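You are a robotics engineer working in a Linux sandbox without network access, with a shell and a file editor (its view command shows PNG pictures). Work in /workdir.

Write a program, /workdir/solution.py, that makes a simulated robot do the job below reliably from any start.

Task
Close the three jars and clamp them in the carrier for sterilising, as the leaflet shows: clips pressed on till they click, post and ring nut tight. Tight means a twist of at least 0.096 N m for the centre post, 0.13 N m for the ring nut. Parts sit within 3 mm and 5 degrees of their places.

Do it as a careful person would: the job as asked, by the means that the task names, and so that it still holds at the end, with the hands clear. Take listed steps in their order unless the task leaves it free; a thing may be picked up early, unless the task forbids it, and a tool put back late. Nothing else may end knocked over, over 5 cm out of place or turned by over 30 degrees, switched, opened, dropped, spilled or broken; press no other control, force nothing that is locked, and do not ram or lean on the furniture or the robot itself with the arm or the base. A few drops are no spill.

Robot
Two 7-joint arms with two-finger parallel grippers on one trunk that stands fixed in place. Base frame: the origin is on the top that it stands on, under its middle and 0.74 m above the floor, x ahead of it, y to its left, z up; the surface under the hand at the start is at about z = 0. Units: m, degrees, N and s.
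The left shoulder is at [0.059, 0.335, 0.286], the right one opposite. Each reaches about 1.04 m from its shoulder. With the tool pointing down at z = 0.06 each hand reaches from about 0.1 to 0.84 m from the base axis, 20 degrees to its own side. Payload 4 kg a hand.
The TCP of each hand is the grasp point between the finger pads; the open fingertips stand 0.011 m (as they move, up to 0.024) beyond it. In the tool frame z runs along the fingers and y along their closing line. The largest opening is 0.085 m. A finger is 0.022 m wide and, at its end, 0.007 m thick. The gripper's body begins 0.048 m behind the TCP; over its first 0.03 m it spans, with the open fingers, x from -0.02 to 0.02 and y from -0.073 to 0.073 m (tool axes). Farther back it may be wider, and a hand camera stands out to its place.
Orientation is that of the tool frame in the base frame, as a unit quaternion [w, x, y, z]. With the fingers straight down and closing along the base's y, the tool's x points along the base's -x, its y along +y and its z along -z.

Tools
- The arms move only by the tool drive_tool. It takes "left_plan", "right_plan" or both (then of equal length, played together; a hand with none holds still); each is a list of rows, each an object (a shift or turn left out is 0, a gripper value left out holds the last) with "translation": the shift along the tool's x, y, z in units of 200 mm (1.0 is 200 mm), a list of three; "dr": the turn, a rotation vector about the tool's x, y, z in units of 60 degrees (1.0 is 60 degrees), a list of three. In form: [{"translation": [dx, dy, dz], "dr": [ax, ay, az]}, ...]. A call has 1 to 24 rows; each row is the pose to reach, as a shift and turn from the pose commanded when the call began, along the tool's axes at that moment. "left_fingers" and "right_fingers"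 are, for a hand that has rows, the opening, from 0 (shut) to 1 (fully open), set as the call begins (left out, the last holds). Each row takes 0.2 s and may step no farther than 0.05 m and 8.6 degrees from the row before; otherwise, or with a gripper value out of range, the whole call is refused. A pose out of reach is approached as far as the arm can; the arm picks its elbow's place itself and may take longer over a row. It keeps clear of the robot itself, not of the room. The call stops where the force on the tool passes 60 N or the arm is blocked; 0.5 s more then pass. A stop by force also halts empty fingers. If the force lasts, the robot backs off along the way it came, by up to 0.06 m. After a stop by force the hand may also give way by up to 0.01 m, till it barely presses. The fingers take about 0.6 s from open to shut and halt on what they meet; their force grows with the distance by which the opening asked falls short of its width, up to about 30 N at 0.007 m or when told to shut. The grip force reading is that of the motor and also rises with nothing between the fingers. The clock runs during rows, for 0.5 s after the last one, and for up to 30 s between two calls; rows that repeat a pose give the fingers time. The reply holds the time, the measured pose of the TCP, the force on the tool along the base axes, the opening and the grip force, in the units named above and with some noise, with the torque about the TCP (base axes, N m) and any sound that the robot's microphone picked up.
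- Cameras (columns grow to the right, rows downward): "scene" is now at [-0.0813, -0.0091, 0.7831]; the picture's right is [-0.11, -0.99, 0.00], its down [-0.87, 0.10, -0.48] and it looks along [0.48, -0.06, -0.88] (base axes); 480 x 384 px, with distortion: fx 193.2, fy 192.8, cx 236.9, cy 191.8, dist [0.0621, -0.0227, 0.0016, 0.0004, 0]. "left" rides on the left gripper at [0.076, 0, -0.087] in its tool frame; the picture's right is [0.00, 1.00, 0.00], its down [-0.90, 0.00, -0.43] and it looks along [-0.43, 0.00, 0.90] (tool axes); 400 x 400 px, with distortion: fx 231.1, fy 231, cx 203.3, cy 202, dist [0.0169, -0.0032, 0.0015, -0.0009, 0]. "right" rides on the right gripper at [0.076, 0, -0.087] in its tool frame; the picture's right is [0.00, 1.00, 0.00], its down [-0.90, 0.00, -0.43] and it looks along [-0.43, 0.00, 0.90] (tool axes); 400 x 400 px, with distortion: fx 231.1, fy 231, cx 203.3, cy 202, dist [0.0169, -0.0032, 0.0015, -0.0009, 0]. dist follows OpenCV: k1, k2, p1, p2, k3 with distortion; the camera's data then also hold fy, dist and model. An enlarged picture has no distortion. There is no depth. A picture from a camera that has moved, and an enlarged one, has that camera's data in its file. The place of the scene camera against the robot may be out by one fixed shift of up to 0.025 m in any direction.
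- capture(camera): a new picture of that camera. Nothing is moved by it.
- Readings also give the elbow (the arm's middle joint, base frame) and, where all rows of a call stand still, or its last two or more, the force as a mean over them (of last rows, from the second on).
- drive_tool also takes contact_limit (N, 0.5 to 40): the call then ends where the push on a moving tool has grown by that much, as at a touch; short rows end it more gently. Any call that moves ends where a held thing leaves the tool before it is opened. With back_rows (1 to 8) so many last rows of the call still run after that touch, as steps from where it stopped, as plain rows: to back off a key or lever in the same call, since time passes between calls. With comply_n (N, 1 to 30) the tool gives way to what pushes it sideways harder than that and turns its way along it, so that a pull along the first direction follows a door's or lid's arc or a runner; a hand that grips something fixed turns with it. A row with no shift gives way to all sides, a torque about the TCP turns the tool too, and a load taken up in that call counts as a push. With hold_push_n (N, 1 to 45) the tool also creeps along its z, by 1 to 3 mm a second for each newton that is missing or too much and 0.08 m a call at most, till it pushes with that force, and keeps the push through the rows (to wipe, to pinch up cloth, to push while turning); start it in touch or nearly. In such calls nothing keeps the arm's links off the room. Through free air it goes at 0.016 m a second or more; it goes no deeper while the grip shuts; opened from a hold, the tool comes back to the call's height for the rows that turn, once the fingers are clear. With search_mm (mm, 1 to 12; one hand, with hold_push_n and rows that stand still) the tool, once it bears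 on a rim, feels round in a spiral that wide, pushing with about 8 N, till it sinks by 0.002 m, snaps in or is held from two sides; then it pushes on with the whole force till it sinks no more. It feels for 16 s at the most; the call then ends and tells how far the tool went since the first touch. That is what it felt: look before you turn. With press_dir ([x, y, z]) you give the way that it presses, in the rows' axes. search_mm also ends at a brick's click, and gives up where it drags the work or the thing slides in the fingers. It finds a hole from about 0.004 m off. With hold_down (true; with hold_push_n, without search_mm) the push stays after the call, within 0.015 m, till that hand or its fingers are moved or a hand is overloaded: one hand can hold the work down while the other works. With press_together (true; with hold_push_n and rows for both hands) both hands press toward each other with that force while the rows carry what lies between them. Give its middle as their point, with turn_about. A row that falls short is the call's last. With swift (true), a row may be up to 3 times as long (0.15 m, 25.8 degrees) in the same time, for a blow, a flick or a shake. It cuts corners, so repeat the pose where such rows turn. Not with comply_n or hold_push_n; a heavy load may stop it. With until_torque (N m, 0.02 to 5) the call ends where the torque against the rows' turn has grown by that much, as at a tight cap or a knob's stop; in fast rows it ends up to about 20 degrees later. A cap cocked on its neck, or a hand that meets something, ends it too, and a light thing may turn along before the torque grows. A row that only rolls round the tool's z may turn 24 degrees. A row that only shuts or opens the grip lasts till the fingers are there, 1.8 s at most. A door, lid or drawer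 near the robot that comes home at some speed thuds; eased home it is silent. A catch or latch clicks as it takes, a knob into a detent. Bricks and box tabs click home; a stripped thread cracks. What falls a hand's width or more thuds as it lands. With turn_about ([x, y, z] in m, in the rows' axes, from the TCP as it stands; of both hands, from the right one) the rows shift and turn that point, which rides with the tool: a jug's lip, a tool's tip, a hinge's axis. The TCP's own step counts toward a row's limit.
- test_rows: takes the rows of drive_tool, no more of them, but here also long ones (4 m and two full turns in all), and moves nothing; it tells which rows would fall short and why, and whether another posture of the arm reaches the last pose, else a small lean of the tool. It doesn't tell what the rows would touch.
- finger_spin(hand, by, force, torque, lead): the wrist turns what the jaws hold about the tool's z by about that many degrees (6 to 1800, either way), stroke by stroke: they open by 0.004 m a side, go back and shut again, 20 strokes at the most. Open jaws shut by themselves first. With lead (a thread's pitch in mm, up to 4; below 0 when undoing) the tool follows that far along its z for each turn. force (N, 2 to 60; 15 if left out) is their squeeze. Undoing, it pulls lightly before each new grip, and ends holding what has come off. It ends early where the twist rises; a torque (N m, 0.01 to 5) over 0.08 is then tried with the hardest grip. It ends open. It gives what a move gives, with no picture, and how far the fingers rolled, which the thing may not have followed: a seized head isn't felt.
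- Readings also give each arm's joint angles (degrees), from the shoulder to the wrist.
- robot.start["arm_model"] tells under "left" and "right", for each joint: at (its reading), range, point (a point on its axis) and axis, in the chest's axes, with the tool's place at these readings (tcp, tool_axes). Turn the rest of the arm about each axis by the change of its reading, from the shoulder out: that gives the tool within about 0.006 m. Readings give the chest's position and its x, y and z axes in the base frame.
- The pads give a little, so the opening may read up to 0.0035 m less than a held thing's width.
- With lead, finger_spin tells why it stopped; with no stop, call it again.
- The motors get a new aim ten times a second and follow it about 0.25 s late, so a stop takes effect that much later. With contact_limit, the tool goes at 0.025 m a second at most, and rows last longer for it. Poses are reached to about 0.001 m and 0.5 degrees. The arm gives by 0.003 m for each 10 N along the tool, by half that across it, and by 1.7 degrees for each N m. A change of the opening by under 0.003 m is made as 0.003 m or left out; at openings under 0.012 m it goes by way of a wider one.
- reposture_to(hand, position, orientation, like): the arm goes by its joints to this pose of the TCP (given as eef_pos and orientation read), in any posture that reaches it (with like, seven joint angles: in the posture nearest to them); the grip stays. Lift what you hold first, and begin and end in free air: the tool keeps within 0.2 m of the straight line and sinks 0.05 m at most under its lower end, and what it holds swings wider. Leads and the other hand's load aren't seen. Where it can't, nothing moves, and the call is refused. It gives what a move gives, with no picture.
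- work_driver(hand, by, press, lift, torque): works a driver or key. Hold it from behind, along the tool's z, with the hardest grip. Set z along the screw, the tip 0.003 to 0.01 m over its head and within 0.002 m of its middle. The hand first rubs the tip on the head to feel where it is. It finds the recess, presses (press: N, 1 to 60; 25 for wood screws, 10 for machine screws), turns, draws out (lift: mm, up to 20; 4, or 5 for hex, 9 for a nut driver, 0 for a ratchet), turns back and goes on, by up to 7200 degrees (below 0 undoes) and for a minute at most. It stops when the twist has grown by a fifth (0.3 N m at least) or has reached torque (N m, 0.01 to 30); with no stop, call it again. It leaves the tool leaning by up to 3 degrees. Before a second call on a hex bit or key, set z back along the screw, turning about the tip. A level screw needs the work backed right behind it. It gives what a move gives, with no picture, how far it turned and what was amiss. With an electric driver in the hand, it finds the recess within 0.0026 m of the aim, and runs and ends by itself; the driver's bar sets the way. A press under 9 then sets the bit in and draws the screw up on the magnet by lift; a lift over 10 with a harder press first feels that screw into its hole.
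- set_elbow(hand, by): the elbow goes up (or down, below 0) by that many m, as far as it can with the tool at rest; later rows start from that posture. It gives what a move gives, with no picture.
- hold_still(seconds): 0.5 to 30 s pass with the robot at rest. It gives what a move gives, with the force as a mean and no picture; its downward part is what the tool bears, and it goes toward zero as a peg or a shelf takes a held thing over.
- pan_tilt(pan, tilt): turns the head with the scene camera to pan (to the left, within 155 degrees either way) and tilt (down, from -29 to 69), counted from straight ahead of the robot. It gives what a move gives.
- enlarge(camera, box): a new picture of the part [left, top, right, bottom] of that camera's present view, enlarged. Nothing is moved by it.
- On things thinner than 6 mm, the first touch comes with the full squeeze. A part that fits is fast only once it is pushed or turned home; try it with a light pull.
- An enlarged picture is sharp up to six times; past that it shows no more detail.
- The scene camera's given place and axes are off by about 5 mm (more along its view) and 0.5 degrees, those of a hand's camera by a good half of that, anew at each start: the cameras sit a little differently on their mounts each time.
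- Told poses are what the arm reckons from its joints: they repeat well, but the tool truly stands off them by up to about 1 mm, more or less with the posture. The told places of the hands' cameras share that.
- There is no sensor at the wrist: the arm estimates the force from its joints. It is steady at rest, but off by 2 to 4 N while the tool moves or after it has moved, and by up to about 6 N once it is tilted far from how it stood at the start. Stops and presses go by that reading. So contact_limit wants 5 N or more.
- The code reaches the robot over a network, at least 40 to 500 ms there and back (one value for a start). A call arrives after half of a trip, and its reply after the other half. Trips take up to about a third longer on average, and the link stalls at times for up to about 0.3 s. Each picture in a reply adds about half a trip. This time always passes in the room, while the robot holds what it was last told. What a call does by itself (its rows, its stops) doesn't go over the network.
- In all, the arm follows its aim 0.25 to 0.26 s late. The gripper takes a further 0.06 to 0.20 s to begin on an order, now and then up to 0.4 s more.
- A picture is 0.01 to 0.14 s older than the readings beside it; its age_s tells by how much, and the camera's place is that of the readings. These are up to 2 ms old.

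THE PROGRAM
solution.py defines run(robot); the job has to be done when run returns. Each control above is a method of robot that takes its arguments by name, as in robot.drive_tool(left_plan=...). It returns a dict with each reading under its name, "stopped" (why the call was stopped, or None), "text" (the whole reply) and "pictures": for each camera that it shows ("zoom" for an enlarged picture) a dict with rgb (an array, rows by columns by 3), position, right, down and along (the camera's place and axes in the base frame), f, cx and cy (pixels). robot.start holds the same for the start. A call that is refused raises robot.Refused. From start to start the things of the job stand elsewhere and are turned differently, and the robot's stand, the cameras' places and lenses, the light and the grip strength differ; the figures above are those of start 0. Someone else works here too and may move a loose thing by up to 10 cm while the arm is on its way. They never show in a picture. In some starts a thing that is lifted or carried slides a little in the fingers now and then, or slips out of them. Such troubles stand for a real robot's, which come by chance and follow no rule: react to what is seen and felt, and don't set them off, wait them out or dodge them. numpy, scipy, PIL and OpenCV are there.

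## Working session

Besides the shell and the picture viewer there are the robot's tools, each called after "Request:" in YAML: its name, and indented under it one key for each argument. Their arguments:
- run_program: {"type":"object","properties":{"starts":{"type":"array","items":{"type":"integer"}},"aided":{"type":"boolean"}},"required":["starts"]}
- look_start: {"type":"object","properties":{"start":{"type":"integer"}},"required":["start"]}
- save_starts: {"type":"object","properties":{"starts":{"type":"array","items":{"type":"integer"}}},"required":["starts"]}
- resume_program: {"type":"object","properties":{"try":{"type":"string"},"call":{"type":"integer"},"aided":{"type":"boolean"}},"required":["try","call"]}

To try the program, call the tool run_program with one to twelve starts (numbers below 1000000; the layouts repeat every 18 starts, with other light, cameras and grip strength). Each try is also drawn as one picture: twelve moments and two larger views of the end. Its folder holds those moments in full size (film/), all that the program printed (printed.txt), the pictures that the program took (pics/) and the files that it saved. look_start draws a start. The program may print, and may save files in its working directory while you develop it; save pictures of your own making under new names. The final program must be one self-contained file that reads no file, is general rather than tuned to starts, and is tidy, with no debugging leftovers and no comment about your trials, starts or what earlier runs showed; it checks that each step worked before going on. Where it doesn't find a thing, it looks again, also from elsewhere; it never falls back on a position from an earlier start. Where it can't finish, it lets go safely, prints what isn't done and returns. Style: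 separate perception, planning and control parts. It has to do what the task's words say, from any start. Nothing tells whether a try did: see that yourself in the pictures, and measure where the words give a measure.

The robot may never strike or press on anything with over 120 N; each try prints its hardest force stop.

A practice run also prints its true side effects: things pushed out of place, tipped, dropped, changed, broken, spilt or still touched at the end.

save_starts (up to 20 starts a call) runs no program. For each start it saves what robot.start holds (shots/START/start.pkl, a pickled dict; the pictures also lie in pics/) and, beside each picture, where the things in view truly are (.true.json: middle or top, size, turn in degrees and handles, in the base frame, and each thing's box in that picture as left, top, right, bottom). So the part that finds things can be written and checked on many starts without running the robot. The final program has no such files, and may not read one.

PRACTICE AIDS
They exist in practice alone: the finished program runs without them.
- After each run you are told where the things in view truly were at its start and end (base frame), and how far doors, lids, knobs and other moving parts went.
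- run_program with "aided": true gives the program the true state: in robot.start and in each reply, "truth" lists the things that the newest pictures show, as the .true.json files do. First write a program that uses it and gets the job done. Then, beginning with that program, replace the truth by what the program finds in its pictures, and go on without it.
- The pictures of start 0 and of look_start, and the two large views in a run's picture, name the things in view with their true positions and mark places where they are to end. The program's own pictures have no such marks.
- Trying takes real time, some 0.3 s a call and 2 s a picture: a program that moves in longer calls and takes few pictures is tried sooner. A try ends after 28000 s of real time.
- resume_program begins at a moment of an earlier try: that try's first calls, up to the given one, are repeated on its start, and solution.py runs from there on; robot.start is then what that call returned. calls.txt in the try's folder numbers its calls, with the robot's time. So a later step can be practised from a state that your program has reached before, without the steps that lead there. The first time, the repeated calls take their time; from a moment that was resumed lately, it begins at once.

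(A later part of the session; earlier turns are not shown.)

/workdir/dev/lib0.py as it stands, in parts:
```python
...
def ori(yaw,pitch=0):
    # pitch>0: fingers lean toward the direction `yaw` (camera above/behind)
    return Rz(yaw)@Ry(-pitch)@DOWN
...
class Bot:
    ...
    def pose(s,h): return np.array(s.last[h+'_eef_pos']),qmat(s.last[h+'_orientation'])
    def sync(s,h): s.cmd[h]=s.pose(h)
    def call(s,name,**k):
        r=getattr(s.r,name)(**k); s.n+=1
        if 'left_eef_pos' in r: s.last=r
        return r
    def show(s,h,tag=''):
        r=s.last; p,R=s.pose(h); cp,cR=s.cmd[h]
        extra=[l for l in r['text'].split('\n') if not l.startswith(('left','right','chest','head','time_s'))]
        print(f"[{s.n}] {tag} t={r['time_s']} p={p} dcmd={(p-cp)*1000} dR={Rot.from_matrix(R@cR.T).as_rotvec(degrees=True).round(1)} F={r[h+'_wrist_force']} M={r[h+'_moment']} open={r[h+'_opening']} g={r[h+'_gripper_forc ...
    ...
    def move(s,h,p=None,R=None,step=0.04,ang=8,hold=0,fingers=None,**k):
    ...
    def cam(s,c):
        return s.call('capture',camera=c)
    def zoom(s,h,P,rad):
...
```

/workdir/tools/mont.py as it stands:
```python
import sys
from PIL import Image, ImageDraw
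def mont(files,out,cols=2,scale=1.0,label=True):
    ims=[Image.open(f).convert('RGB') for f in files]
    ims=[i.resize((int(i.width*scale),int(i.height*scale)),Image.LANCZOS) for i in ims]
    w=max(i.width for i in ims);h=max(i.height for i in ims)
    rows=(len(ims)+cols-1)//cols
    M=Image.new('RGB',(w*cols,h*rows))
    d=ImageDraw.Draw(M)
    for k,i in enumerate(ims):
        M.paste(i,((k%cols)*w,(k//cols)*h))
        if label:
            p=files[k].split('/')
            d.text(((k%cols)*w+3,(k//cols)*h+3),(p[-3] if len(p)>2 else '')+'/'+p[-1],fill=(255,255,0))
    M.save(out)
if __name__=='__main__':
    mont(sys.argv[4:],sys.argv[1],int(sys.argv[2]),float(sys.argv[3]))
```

View /workdir/v/a.png

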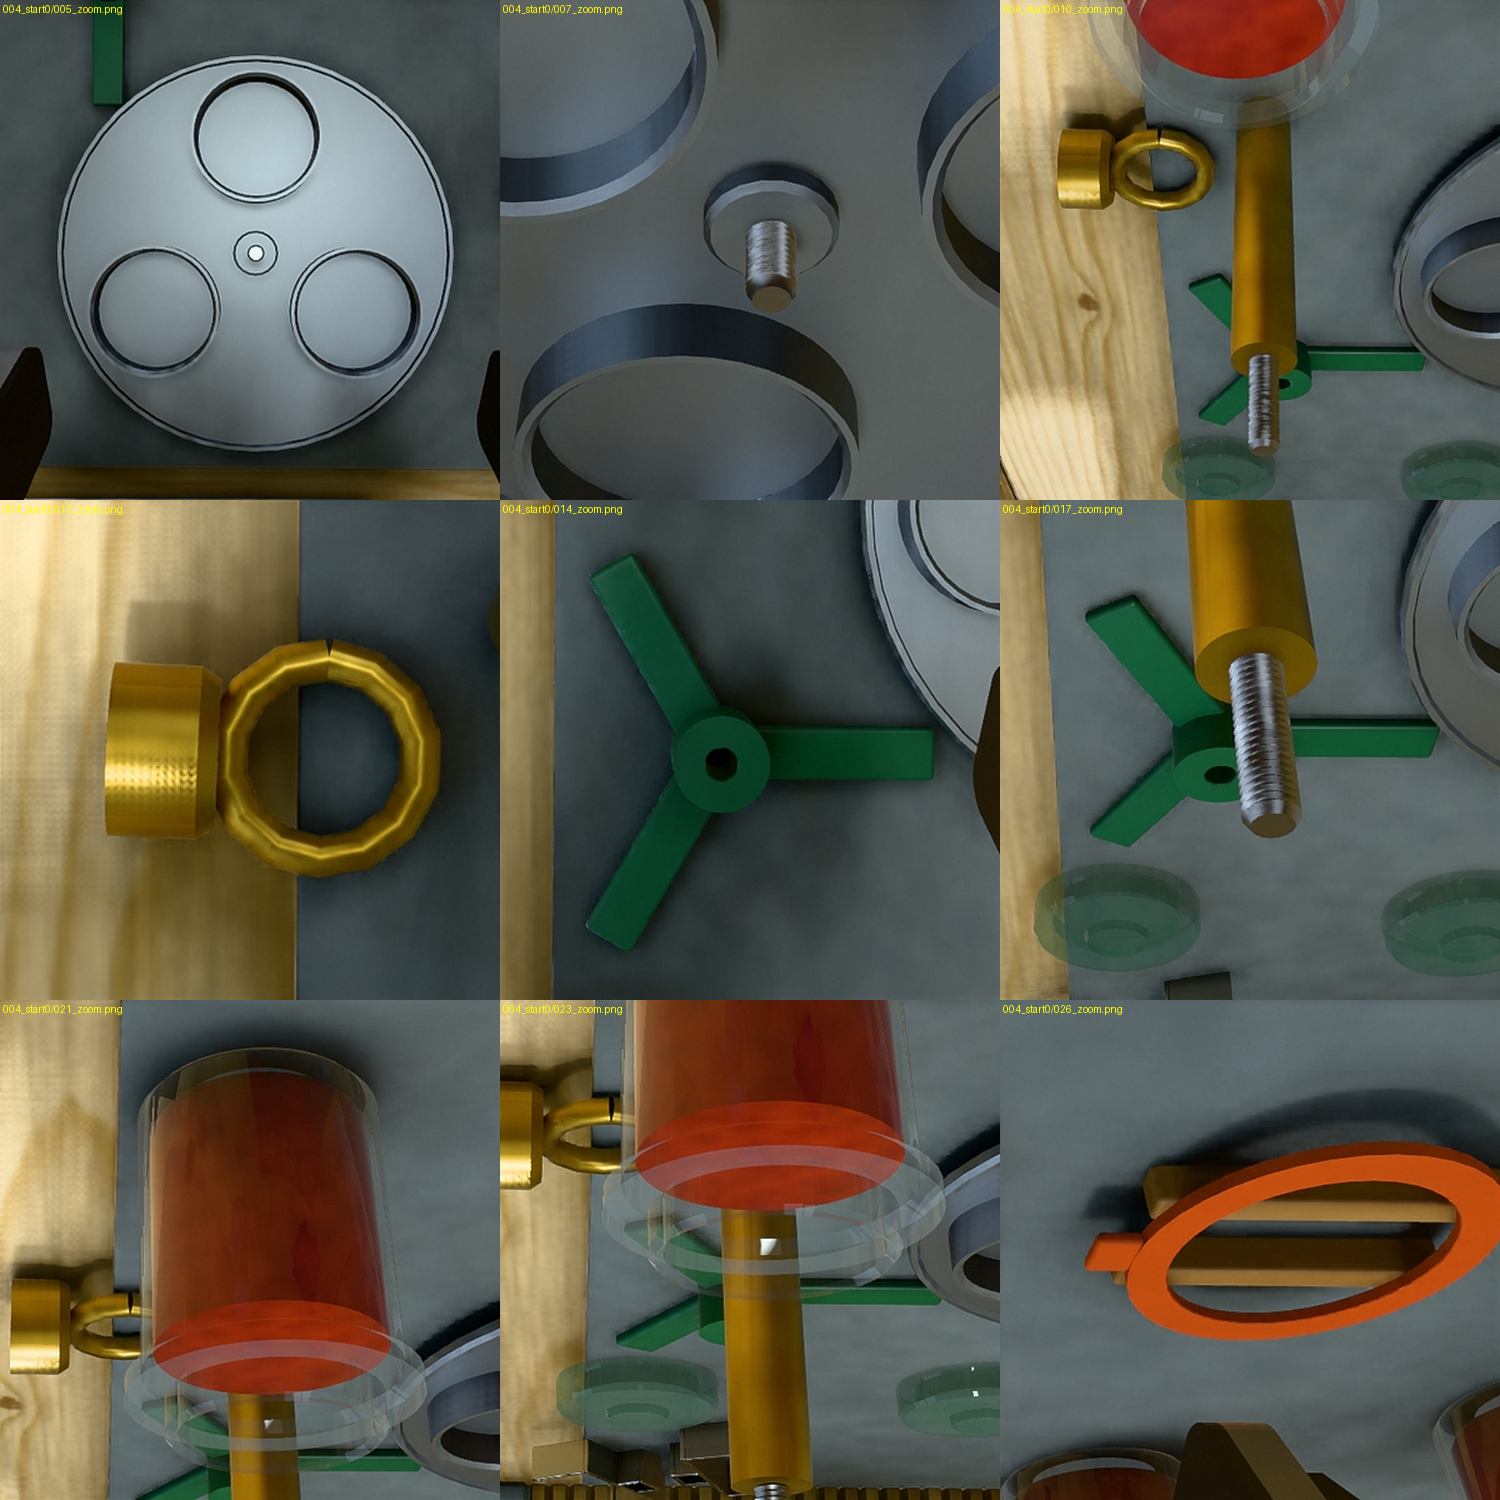

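View /workdir/v/b.png

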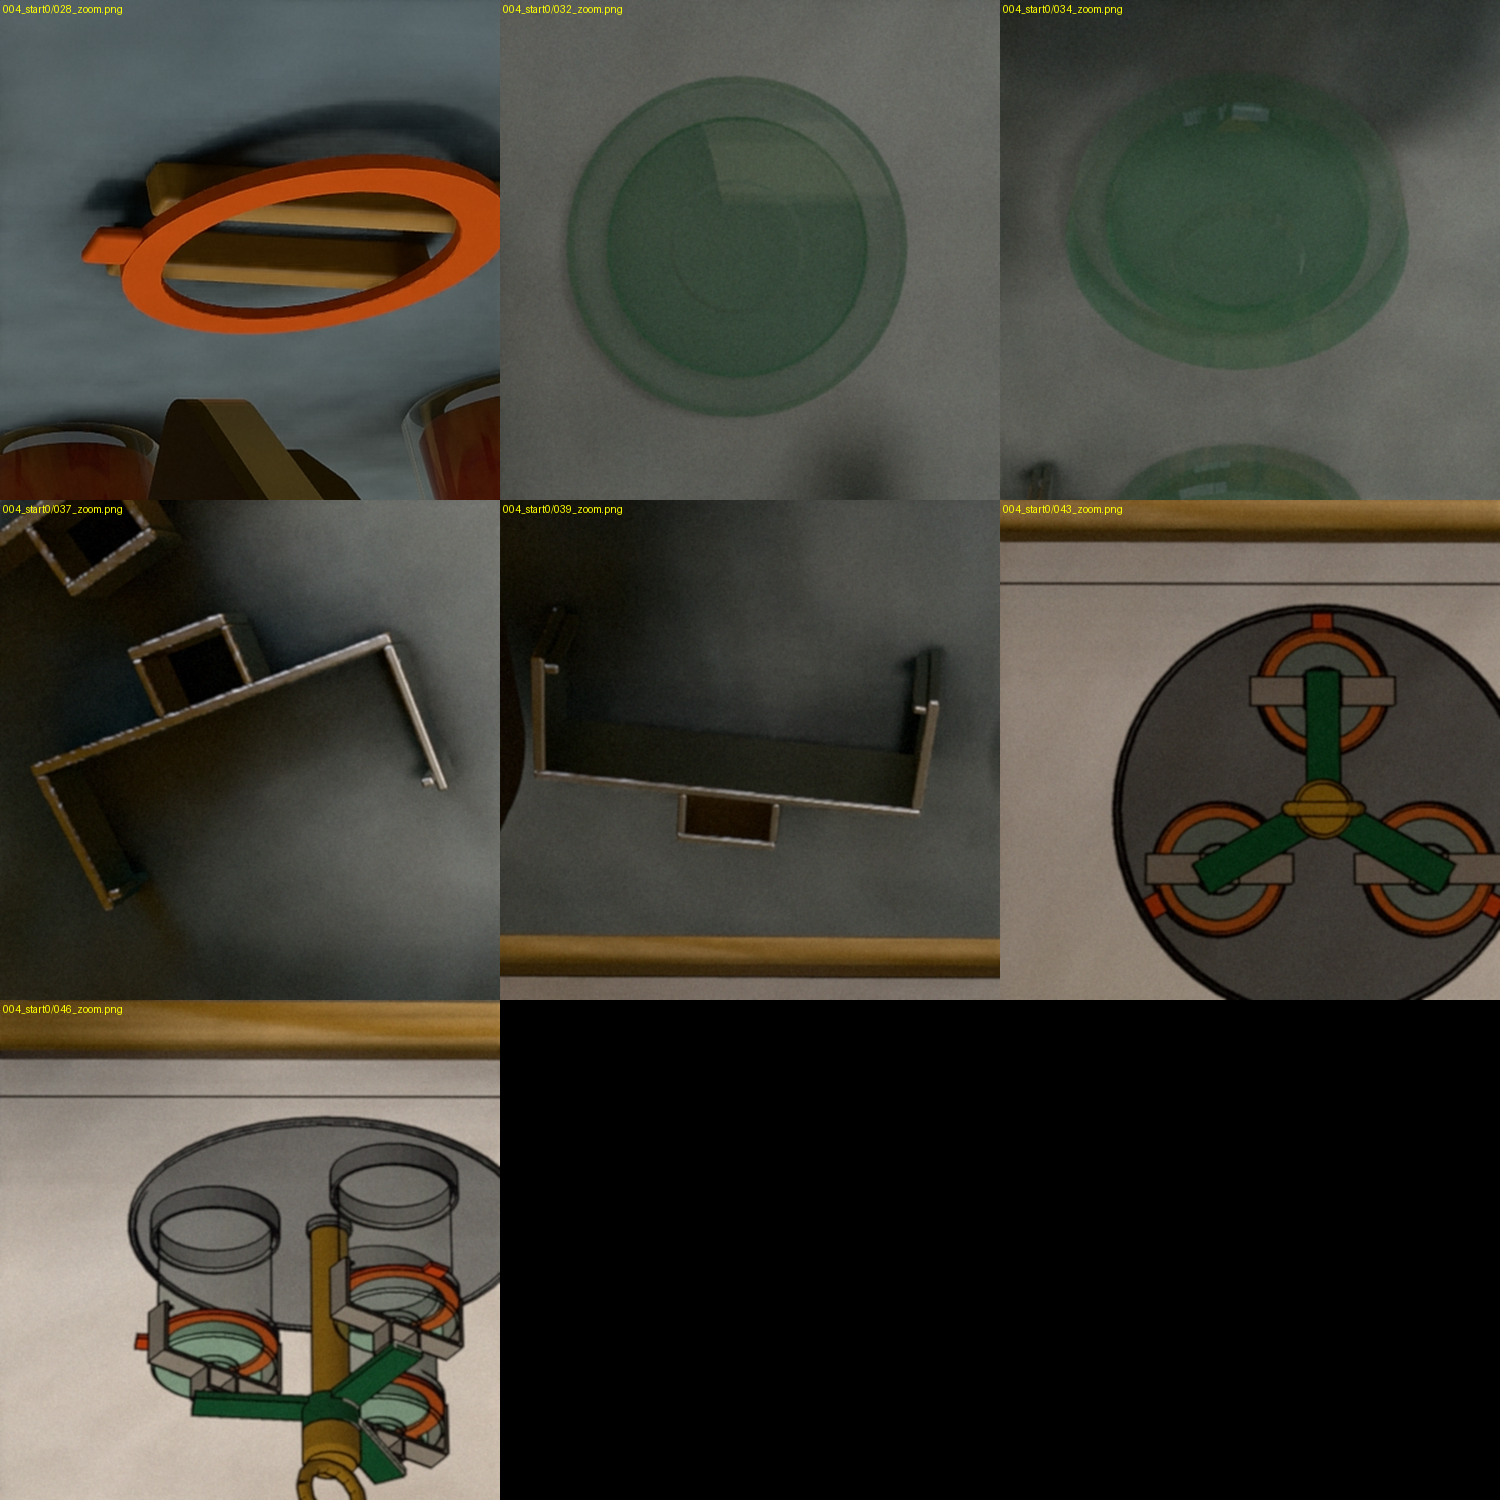

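```bash
cd /workdir; cat > tools/cam.py <<'E'
import numpy as np, json, cv2
from PIL import Image, ImageDraw
class Cam:
    def __init__(s,path=None,d=None):
        if path:
            d=json.load(open(path.replace('.png','.json'))); s.rgb=np.array(Image.open(path).convert('RGB'))
        else: s.rgb=d['rgb']
        s.p=np.array(d['position']); s.R=np.array([d['right'],d['down'],d['along']]); s.f=d['f']; s.fy=d.get('fy',d['f']); s.c=np.array([d['cx'],d['cy']]); s.k=np.array(d.get('dist',[0]*5),float)
    def proj(s,P):
        q=(np.asarray(P)-s.p)@s.R.T; x=q[...,0]/q[...,2]; y=q[...,1]/q[...,2]; r2=x*x+y*y; k=s.k
        g=1+k[0]*r2+k[1]*r2**2+k[4]*r2**3
        xd=x*g+2*k[2]*x*y+k[3]*(r2+2*x*x); yd=y*g+k[2]*(r2+2*y*y)+2*k[3]*x*y
        return np.stack([s.f*xd+s.c[0],s.fy*yd+s.c[1]],-1)
    def ray(s,uv):
        K=np.array([[s.f,0,s.c[0]],[0,s.fy,s.c[1]],[0,0,1]])
        n=cv2.undistortPoints(np.array(uv,float).reshape(-1,1,2),K,s.k).reshape(-1,2)
        return np.c_[n,np.ones(len(n))]@s.R
    def onz(s,uv,z):
        r=s.ray(uv); return s.p+r*((z-s.p[2])/r[:,2])[:,None]
def plane(c,o,ex,ey,ur,vr,res,grid,gain=1.0):
    # picture of the plane o+u*ex+v*ey ; u to the right, v up
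    us=np.arange(ur[0],ur[1],res); vs=np.arange(vr[1],vr[0],-res)
    U,V=np.meshgrid(us,vs); P=np.array(o)+U[...,None]*np.array(ex)+V[...,None]*np.array(ey)
    uv=c.proj(P).astype(np.float32)
    im=cv2.remap(c.rgb,uv[...,0],uv[...,1],cv2.INTER_CUBIC)
    im=(255*(im/255.)**(1/gain)).astype(np.uint8)
    im=Image.fromarray(im); d=ImageDraw.Draw(im,'RGBA')
    for u in np.arange(np.ceil(ur[0]/grid)*grid,ur[1],grid):
        x=(u-ur[0])/res; d.line([(x,0),(x,im.height)],fill=(0,255,255,70)); d.text((x+2,0),'%g'%round(u*1000),fill=(255,255,0))
    for v in np.arange(np.ceil(vr[0]/grid)*grid,vr[1],grid):
        y=(vr[1]-v)/res; d.line([(0,y),(im.width,y)],fill=(0,255,255,70)); d.text((0,y),'%g'%round(v*1000),fill=(255,255,0))
    return im
def tile(ims,cols,out):
    w=max(i.width for i in ims);h=max(i.height for i in ims); M=Image.new('RGB',(w*cols,h*((len(ims)+cols-1)//cols)))
    for k,i in enumerate(ims): M.paste(i,((k%cols)*w,(k//cols)*h))
    M.save(out)
E
cat > dev/e2.py <<'E'
def run(robot):
    b=Bot(robot)
    r=b.call('reposture_to',hand='right',position=[0.35,-0.1,0.45],orientation=[0,0,1,0],like=[60,20,20,80,0,80,120]); b.sync('right'); b.show('right','rep')
    print(r['text'])
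    r=b.call('test_rows',right_plan=[{'translation':[0,0,1.0]},{'translation':[0,0,1.0],'dr':[0,0,-2]},{'translation':[-4,0,1.0]}]); print(r.keys(),r['text'])
    for pan,tilt in [(-50,50),(-60,15),(-60,-25),(0,0),(50,40),(-110,40)]:
        b.call('pan_tilt',pan=pan,tilt=tilt); b.cam('scene')
    b.call('pan_tilt',pan=-50,tilt=55); b.scene=b.cam('scene')['pictures']['scene']
    b.zoom('scene',[0.2,-0.44,0],0.15)
    b.zoom('scene',[0.5,-0.44,0],0.15)
    r=b.call('reposture_to',hand='right',position=[0.35,-0.2,0.3],orientation=[0,0,1,0],like=[0,20,0,80,0,80,170]); b.sync('right'); b.show('right','rep')
    r=b.call('reposture_to',hand='right',position=[0.35,-0.2,0.3],orientation=[0,1,0,0],like=[0,20,0,80,0,80,0]); b.sync('right'); b.show('right','rep')
    b.move('left',[0.2,0.1,0.35],ori(-45,30)); b.show('left')
    b.call('reposture_to',hand='left',position=[0.2,0.0,0.35],orientation=list(np.roll(Rot.from_matrix(ori(-90,50)).as_quat(),1))); b.sync('left'); b.show('left','rep')
    b.cam('left')
E
cat dev/lib0.py dev/e2.py > solution.py
```

```text
(no output)
```

Request:
run_program:
  starts: [0]

```text
start 0: the program ran to its end; ended at 44 s after 23 calls; force stops 0; side effects: none; picture: runs/005_start0/film.png
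truly, at the start (base frame, m): little coulis jar middle [0.247, 0.106, 0.05], turned 169.0 degrees; rubber seal middle [0.269, 0.235, 0.019], turned -90.0 degrees; glass lid middle [0.235, -0.237, 0.018], turned -93.0 degrees; little coulis jar middle [0.371, 0.096, 0.05], turned -8.0 degrees; rubber seal middle [0.365, 0.235, 0.019], turned -90.0 degrees; glass lid middle [0.365, -0.24, 0.018], turned -90.0 degrees; little coulis jar middle [0.47, 0.152, 0.05], turned -179.0 degrees; rubber seal middle [0.461, 0.235, 0.019], turned -90.0 degrees; glass lid middle [0.461, -0.24, 0.018], turned -90.0 degrees; three-armed holder middle [0.278, -0.13, 0.018], turned 90.0 degrees; spring clip middle [0.274, -0.329, 0.017], turned -70.0 degrees; spring clip middle [0.228, -0.355, 0.017], turned 121.0 degrees; spring clip middle [0.453, -0.319, 0.017], turned 83.0 degrees; centre post middle [0.255, 0.015, 0.072], turned -90.0 degrees; ring nut middle [0.212, -0.008, 0.014], turned 88.0 degrees; jar carrier leaflet middle [0.629, -0.204, 0.133], turned -90.0 degrees
truly, at the end (base frame, m): little coulis jar middle [0.247, 0.106, 0.05], turned 169.0 degrees; rubber seal middle [0.269, 0.235, 0.019], turned -90.0 degrees; glass lid middle [0.235, -0.237, 0.018], turned -93.0 degrees; little coulis jar middle [0.371, 0.096, 0.05], turned -8.0 degrees; rubber seal middle [0.365, 0.235, 0.019], turned -90.0 degrees; glass lid middle [0.365, -0.24, 0.018], turned -90.0 degrees; rubber seal middle [0.461, 0.235, 0.019], turned -90.0 degrees; glass lid middle [0.461, -0.24, 0.018], turned -90.0 degrees; three-armed holder middle [0.278, -0.13, 0.018], turned 90.0 degrees; spring clip middle [0.274, -0.329, 0.017], turned -70.0 degrees; spring clip middle [0.228, -0.355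, 0.017], turned 121.0 degrees; spring clip middle [0.453, -0.319, 0.017], turned 83.0 degrees; centre post middle [0.255, 0.015, 0.072], turned -90.0 degrees; ring nut middle [0.212, -0.008, 0.014], turned 88.0 degrees; carrier base middle [0.405, -0.055, 0.025], turned -90.0 degrees; jar carrier work board middle [0.365, -0.055, 0.012], turned -90.0 degrees
[1] rep t=3.0 p=[ 0.3498 -0.0999  0.4504] dcmd=[0. 0. 0.] dR=[0. 0. 0.] F=[-1.2, -1.2, -0.5] M=[0.31, -0.32, 0.17] open=0.0852 g=0.1 q=[35.1, 8.4, -4.0, 71.1, 0.7, 100.5, 141.1]  
time_s: 3.0
left_eef_pos: [0.4342, 0.1521, 0.3272]
left_orientation: [0.0, 0.0, 1.0, 0.0]
left_wrist_force: [-0.1, 0.0, -0.1]
left_moment: [0.0, -0.01, 0.0]
left_opening: 0.0852
left_gripper_force: 0.0
left_joint angles: [-9.0, 20.9, -49.3, 84.7, 15.9, 81.6, 139.2]
left_elbow: [0.202, 0.3599, 0.6808]
right_eef_pos: [0.3498, -0.0999, 0.4504]
right_orientation: [0.001, -0.001, 1.0, 0.0]
right_wrist_force: [-1.2, -1.2, -0.5]
right_moment: [0.31, -0.32, 0.17]
right_opening: 0.0852
right_gripper_force: 0.1
right_joint angles: [35.1, 8.4, -4.0, 71.1, 0.7, 100.5, 141.1]
right_elbow: [0.1129, -0.299, 0.702]
chest position: [-0.0001, 0.0001, 0.2859]
chest axes: [[1.0, 0.0, 0.0], [0.0, 1.0, 0.0], [0.0, 0.0, 1.0]]
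head pan, tilt: [-6.6, 61.1]
dict_keys(['stopped', 'text', 'right hand would fall short', 'pictures']) right hand would fall short: row 2, 3 (row 2: joint 6, 7 at its end (1 is at the shoulder); short by 0.002 m and 11.0 degrees; no clear posture reaches the last pose from here)
[19] rep t=25.4 p=[ 0.3501 -0.2005  0.2999] dcmd=[0. 0. 0.] dR=[0. 0. 0.] F=[0.4, 1.0, -0.4] M=[0.02, 0.0, 0.21] open=0.0852 g=0.1 q=[16.8, 2.7, -7.3, 105.2, 0.4, 72.0, 155.7]  
[20] rep t=35.5 p=[ 0.35   -0.2     0.2997] dcmd=[0. 0. 0.] dR=[0. 0. 0.] F=[-1.8, -0.8, 0.7] M=[0.26, -0.17, -0.01] open=0.0852 g=0.1 q=[21.2, 2.6, -2.6, 105.3, -0.1, 72.0, -23.6]  
[21]  t=38.3 p=[0.1994 0.1003 0.3499] dcmd=[-0.6  0.3 -0.1] dR=[ 0.  -0.5  0.1] F=[0.2, 1.5, -0.7] M=[-0.31, 0.19, -0.25] open=0.0852 g=0.0 q=[36.8, -29.1, -17.8, 124.3, -4.1, 53.6, 171.8]  
[22] rep t=43.7 p=[0.2002 0.0002 0.3498] dcmd=[0. 0. 0.] dR=[0. 0. 0.] F=[0.8, 2.8, -1.8] M=[-0.33, 0.38, -0.05] open=0.0852 g=0.1 q=[135.4, -47.1, 45.0, 133.6, 50.3, 37.1, 155.2]
```

```bash
cd /workdir; cat runs/005_start0/calls.txt | tr '\n' ';'; P=runs/005_start0/pics; ls $P/*.png; F=($(ls $P/*.png | grep -v 000_)); python3 tools/mont.py v/a.png 3 1.0 ${F[@]:0:6} ${F[@]:7:3}
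```

```text
1 3.0 s reposture_to;2 3.4 s test_rows;3 5.2 s pan_tilt;4 5.6 s capture;5 7.6 s pan_tilt;6 8.0 s capture;7 10.0 s pan_tilt;8 10.3 s capture;9 12.6 s pan_tilt;10 12.9 s capture;11 15.0 s pan_tilt;12 15.3 s capture;13 18.7 s pan_tilt;14 19.2 s capture;15 21.3 s pan_tilt;16 21.7 s capture;17 22.2 s enlarge;18 22.8 s enlarge;19 25.4 s reposture_to;20 35.5 s reposture_to;21 38.3 s drive_tool;22 43.7 s reposture_to;23 44.0 s capture;runs/005_start0/pics/000_left.png
runs/005_start0/pics/000_right.png
runs/005_start0/pics/000_scene.png
runs/005_start0/pics/005_scene.png
runs/005_start0/pics/007_scene.png
runs/005_start0/pics/009_scene.png
runs/005_start0/pics/011_scene.png
runs/005_start0/pics/013_scene.png
runs/005_start0/pics/015_scene.png
runs/005_start0/pics/017_scene.png
runs/005_start0/pics/018_zoom.png
runs/005_start0/pics/019_zoom.png
runs/005_start0/pics/026_left.png
```

View /workdir/v/a.png

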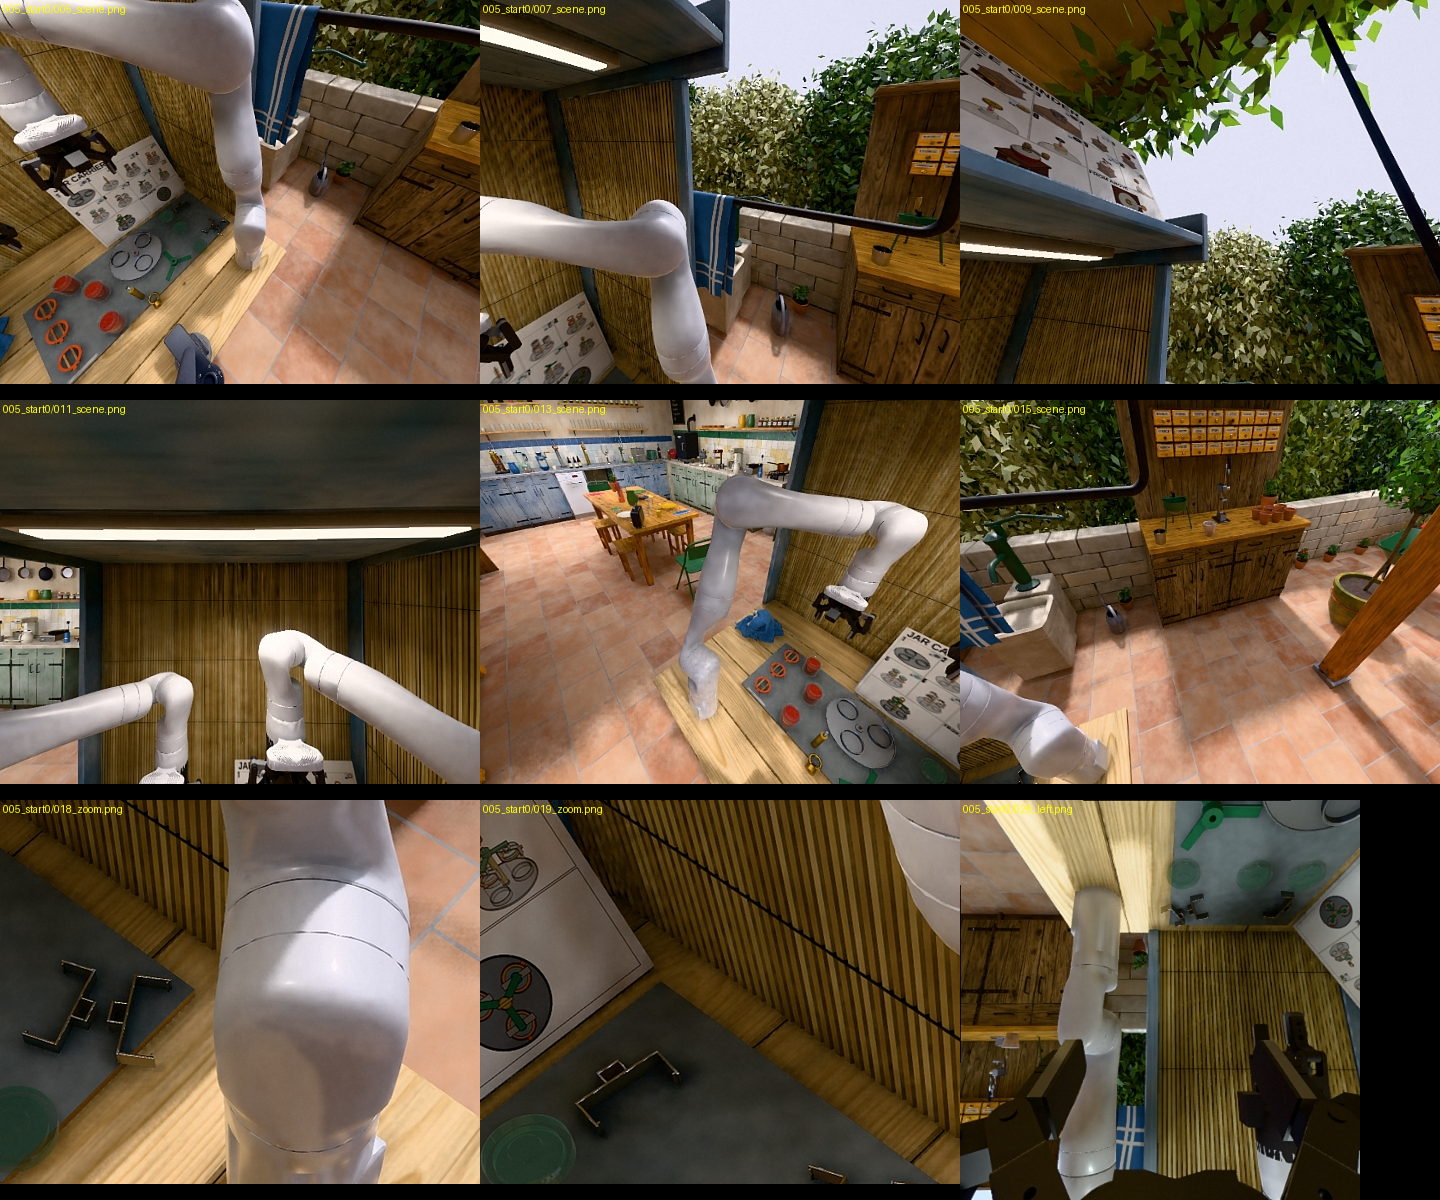

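```bash
cd /workdir; python3 - <<'E'
import sys; sys.path.insert(0,'tools')
from cam import *
P='runs/005_start0/pics/'
a=plane(Cam(P+'026_left.png'),[0,-0.445,0],[-1,0,0],[0,0,1],(-0.85,0.1),(-0.1,0.7),0.0014,0.05,1.5)
b=plane(Cam(P+'007_scene.png'),[0,-0.445,0],[-1,0,0],[0,0,1],(-0.85,0.1),(0.35,1.15),0.0014,0.05,1.5)
c=plane(Cam('runs/003_start0/pics/003_scene.png'),[0,0,0],[0,-1,0],[1,0,0],(-0.7,0.7),(-0.1,0.85),0.0014,0.05,1.3)
M=Image.new('RGB',(1360,1260)); M.paste(a,(0,0)); M.paste(b,(680,0)); M.paste(c,(0,575)); M.save('v/a.png')
E
```

```text
(no output)
```

View /workdir/v/a.png

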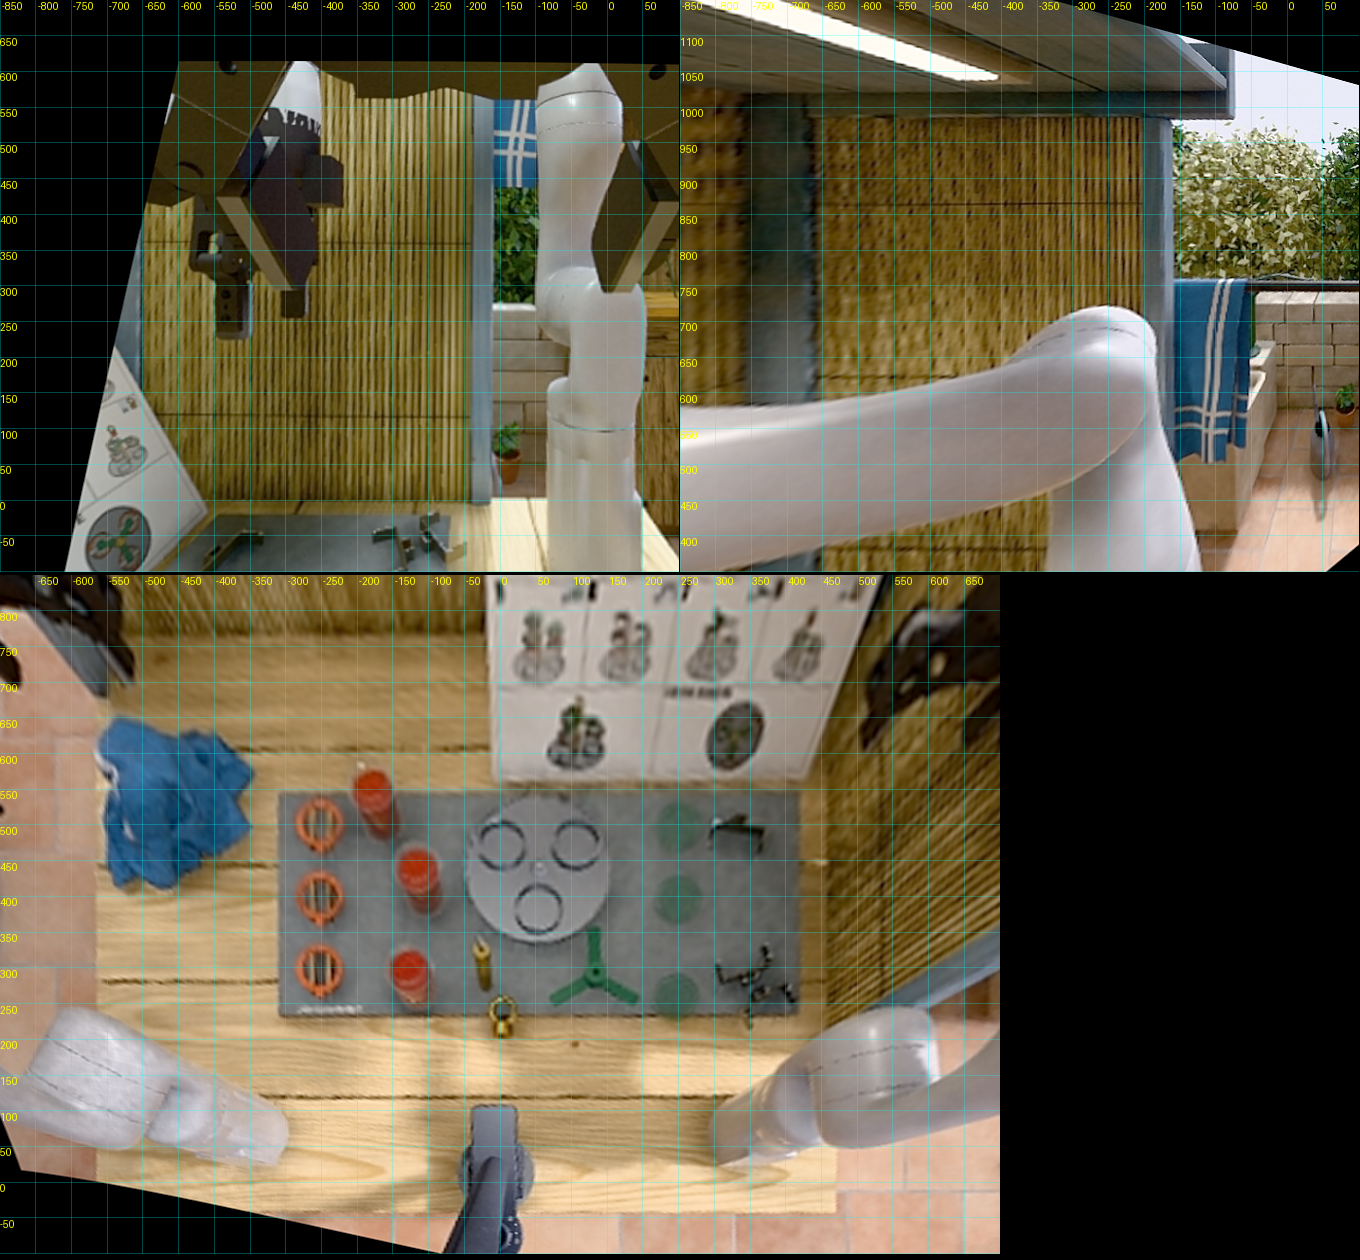

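```bash
cd /workdir; python3 - <<'E'
import sys; sys.path.insert(0,'tools')
from cam import *
P='runs/004_start0/pics/'
X=[1,0,0];Y=[0,1,0];Z=[0,0,1]
ims=[plane(Cam(P+'005_zoom.png'),[0.405,-0.055,0.028],[0,-1,0],X,(-0.105,0.105),(-0.105,0.105),0.00042,0.01,1.1),
plane(Cam(P+'012_zoom.png'),[0.212,-0.008,0.014],X,Y,(-0.035,0.035),(-0.035,0.035),0.00014,0.005,1.2),
plane(Cam(P+'014_zoom.png'),[0.278,-0.13,0.018],X,Y,(-0.075,0.075),(-0.075,0.075),0.0003,0.01,1.4),
plane(Cam(P+'037_zoom.png'),[0.274,-0.329,0.024],[np.cos(1.92),np.sin(1.92),0],[-np.sin(1.92),np.cos(1.92),0],(-0.04,0.04),(-0.04,0.04),0.00016,0.005,1.6),
plane(Cam(P+'032_zoom.png'),[0.365,-0.24,0.02],X,Y,(-0.04,0.04),(-0.04,0.04),0.00016,0.005,1.3),
plane(Cam(P+'026_zoom.png'),[0.365,0.235,0.0205],X,Y,(-0.05,0.05),(-0.05,0.05),0.0002,0.005,1.3),
plane(Cam(P+'021_zoom.png'),[0.247,0.106,0],X,Z,(-0.055,0.055),(0,0.11),0.00022,0.005,1.5),
plane(Cam(P+'010_zoom.png'),[0.255,0.015,0],X,Z,(-0.07,0.07),(0,0.14),0.00028,0.01,1.3),
plane(Cam(P+'007_zoom.png'),[0.405,-0.055,0],[.7071,.7071,0],Z,(-0.03,0.03),(0,0.06),0.00012,0.005,1.5),
]
tile(ims,3,'v/a.png')
E
```

```text
(no output)
```

View /workdir/v/a.png

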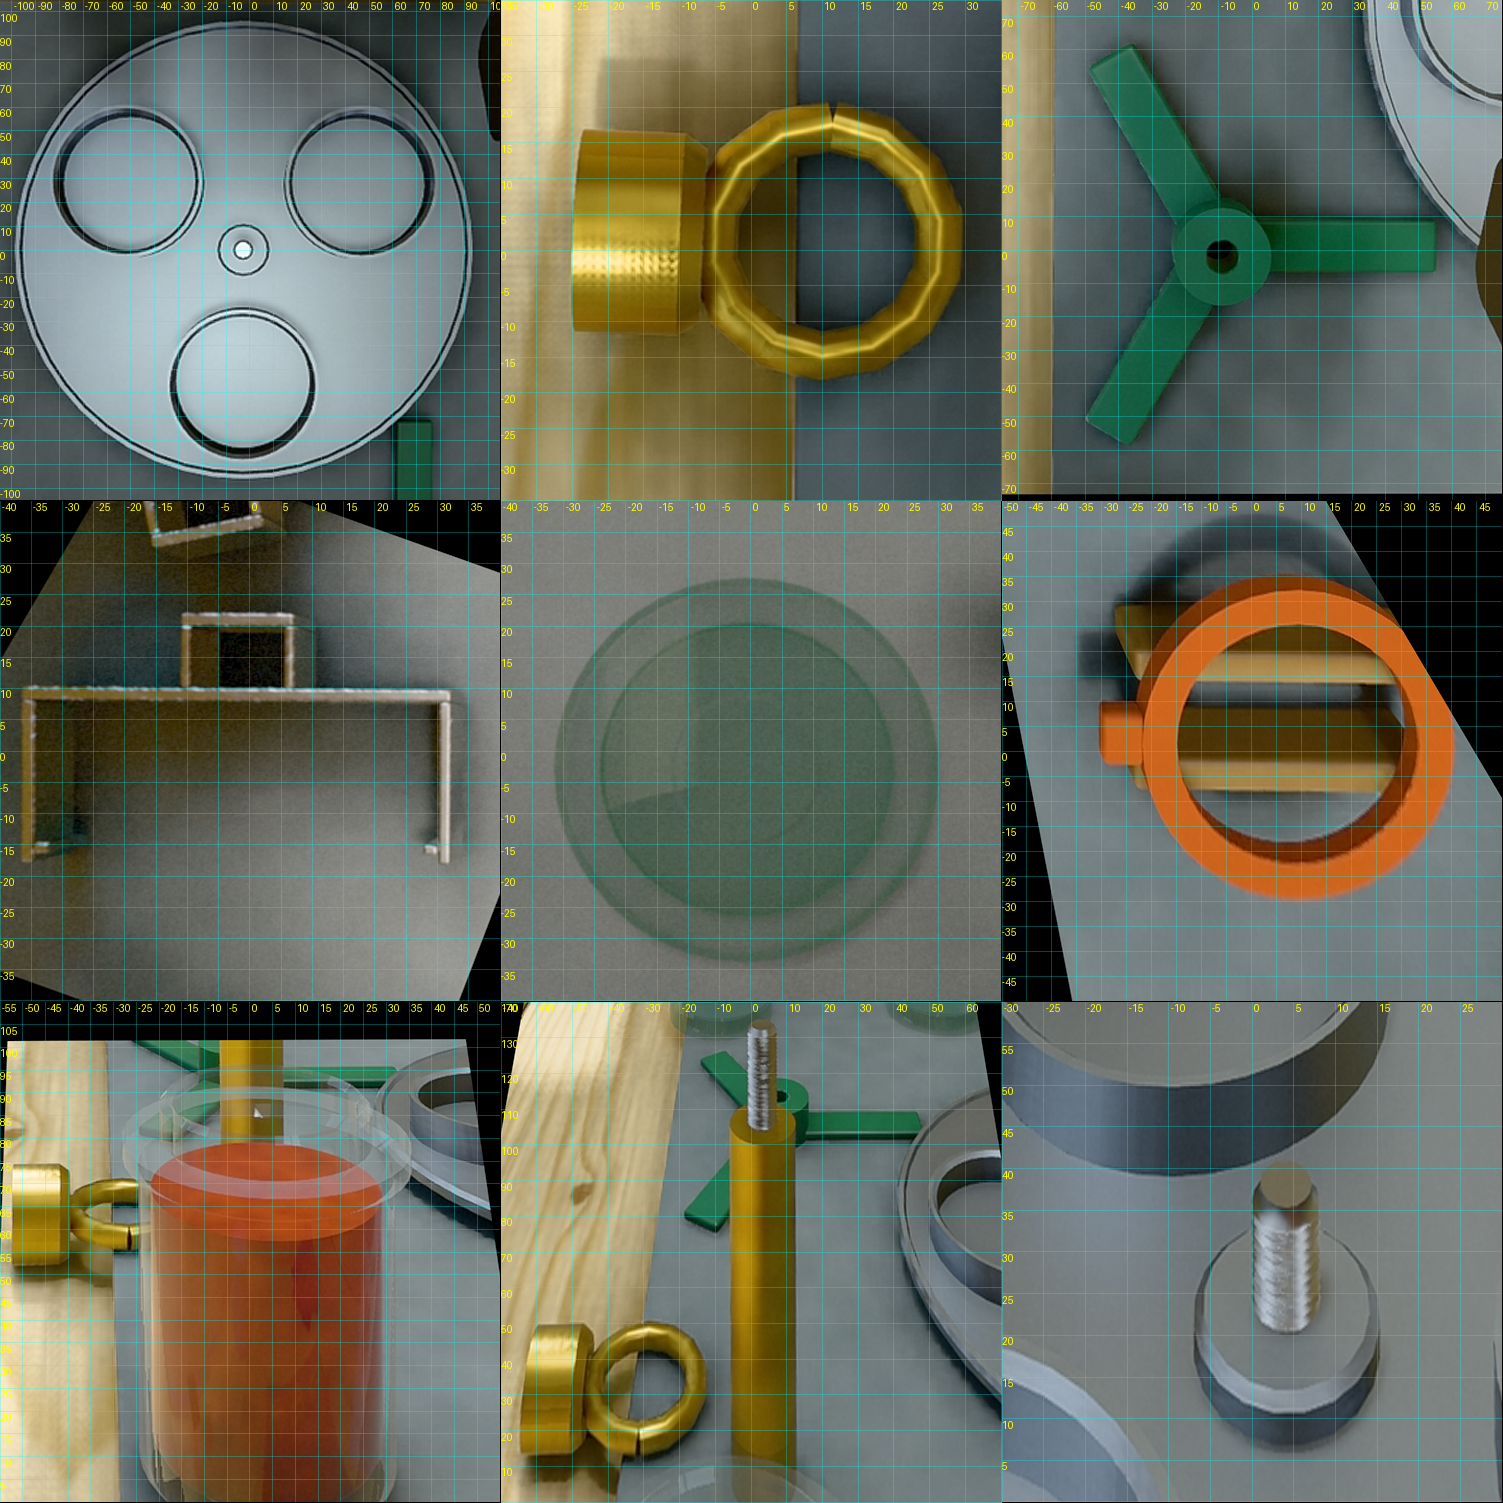

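```bash
cd /workdir; cat > dev/e3.py <<'E'
import time
def run(robot):
    b=Bot(robot); log=[]
    rng=np.random.default_rng(int(robot.start['left_eef_pos'][0]*1e4))
    t=time.time(); s0=0
    def tick(tag):
        nonlocal t,s0
        print(tag,'real %.1f sim %.1f'%(time.time()-t,b.last['time_s']-s0)); t=time.time(); s0=b.last['time_s']
    b.call('reposture_to',hand='left',position=[0.35,0.2,0.3],orientation=list(np.roll(Rot.from_matrix(ori(140)).as_quat(),1)),like=[0,20,0,90,0,70,0]); b.sync('left'); tick('rep')
    for i in range(16):
        r0=b.last
        p=[rng.uniform(.25,.45),rng.uniform(0.05,.3),rng.uniform(.22,.3)]
        R=Rot.from_rotvec(np.r_[rng.uniform(-25,25,2),0],degrees=True).as_matrix()@ori(rng.uniform(70,230))
        b.sync('left'); c0=b.cmd['left']
        r=b.move('left',p,R,hold=1)
        log.append(dict(q0=r0['left_joint angles'],c0=c0,c1=(np.array(p),R),q1=r['left_joint angles'],m=b.pose('left'),dt=r['time_s']-r0['time_s'],elbow=r['left_elbow']))
    tick('16 moves')
    for i in range(3): b.cam('left')
    tick('3 captures')
    for i in range(3): b.call('enlarge',camera='left',box=[100,100,200,200])
    tick('3 zooms')
    for i in range(2): b.call('enlarge',camera='scene',box=[100,100,200,200])
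    tick('2 scene zooms')
    b.call('hold_still',seconds=10); tick('hold')
    a=np.random.rand(500,500); t1=time.time()
    for i in range(200): np.sin(a)
    print('cpu',time.time()-t1)
    pickle.dump((robot.start['arm_model'],robot.start['chest position'],log),open('log.pkl','wb'))
E
cat dev/lib0.py dev/e3.py > solution.py; python3 -c "
import numpy as np,time
a=np.random.rand(500,500); t1=time.time()
for i in range(200): np.sin(a)
print('cpu',time.time()-t1)"
```

```text
cpu 0.4698677062988281
```

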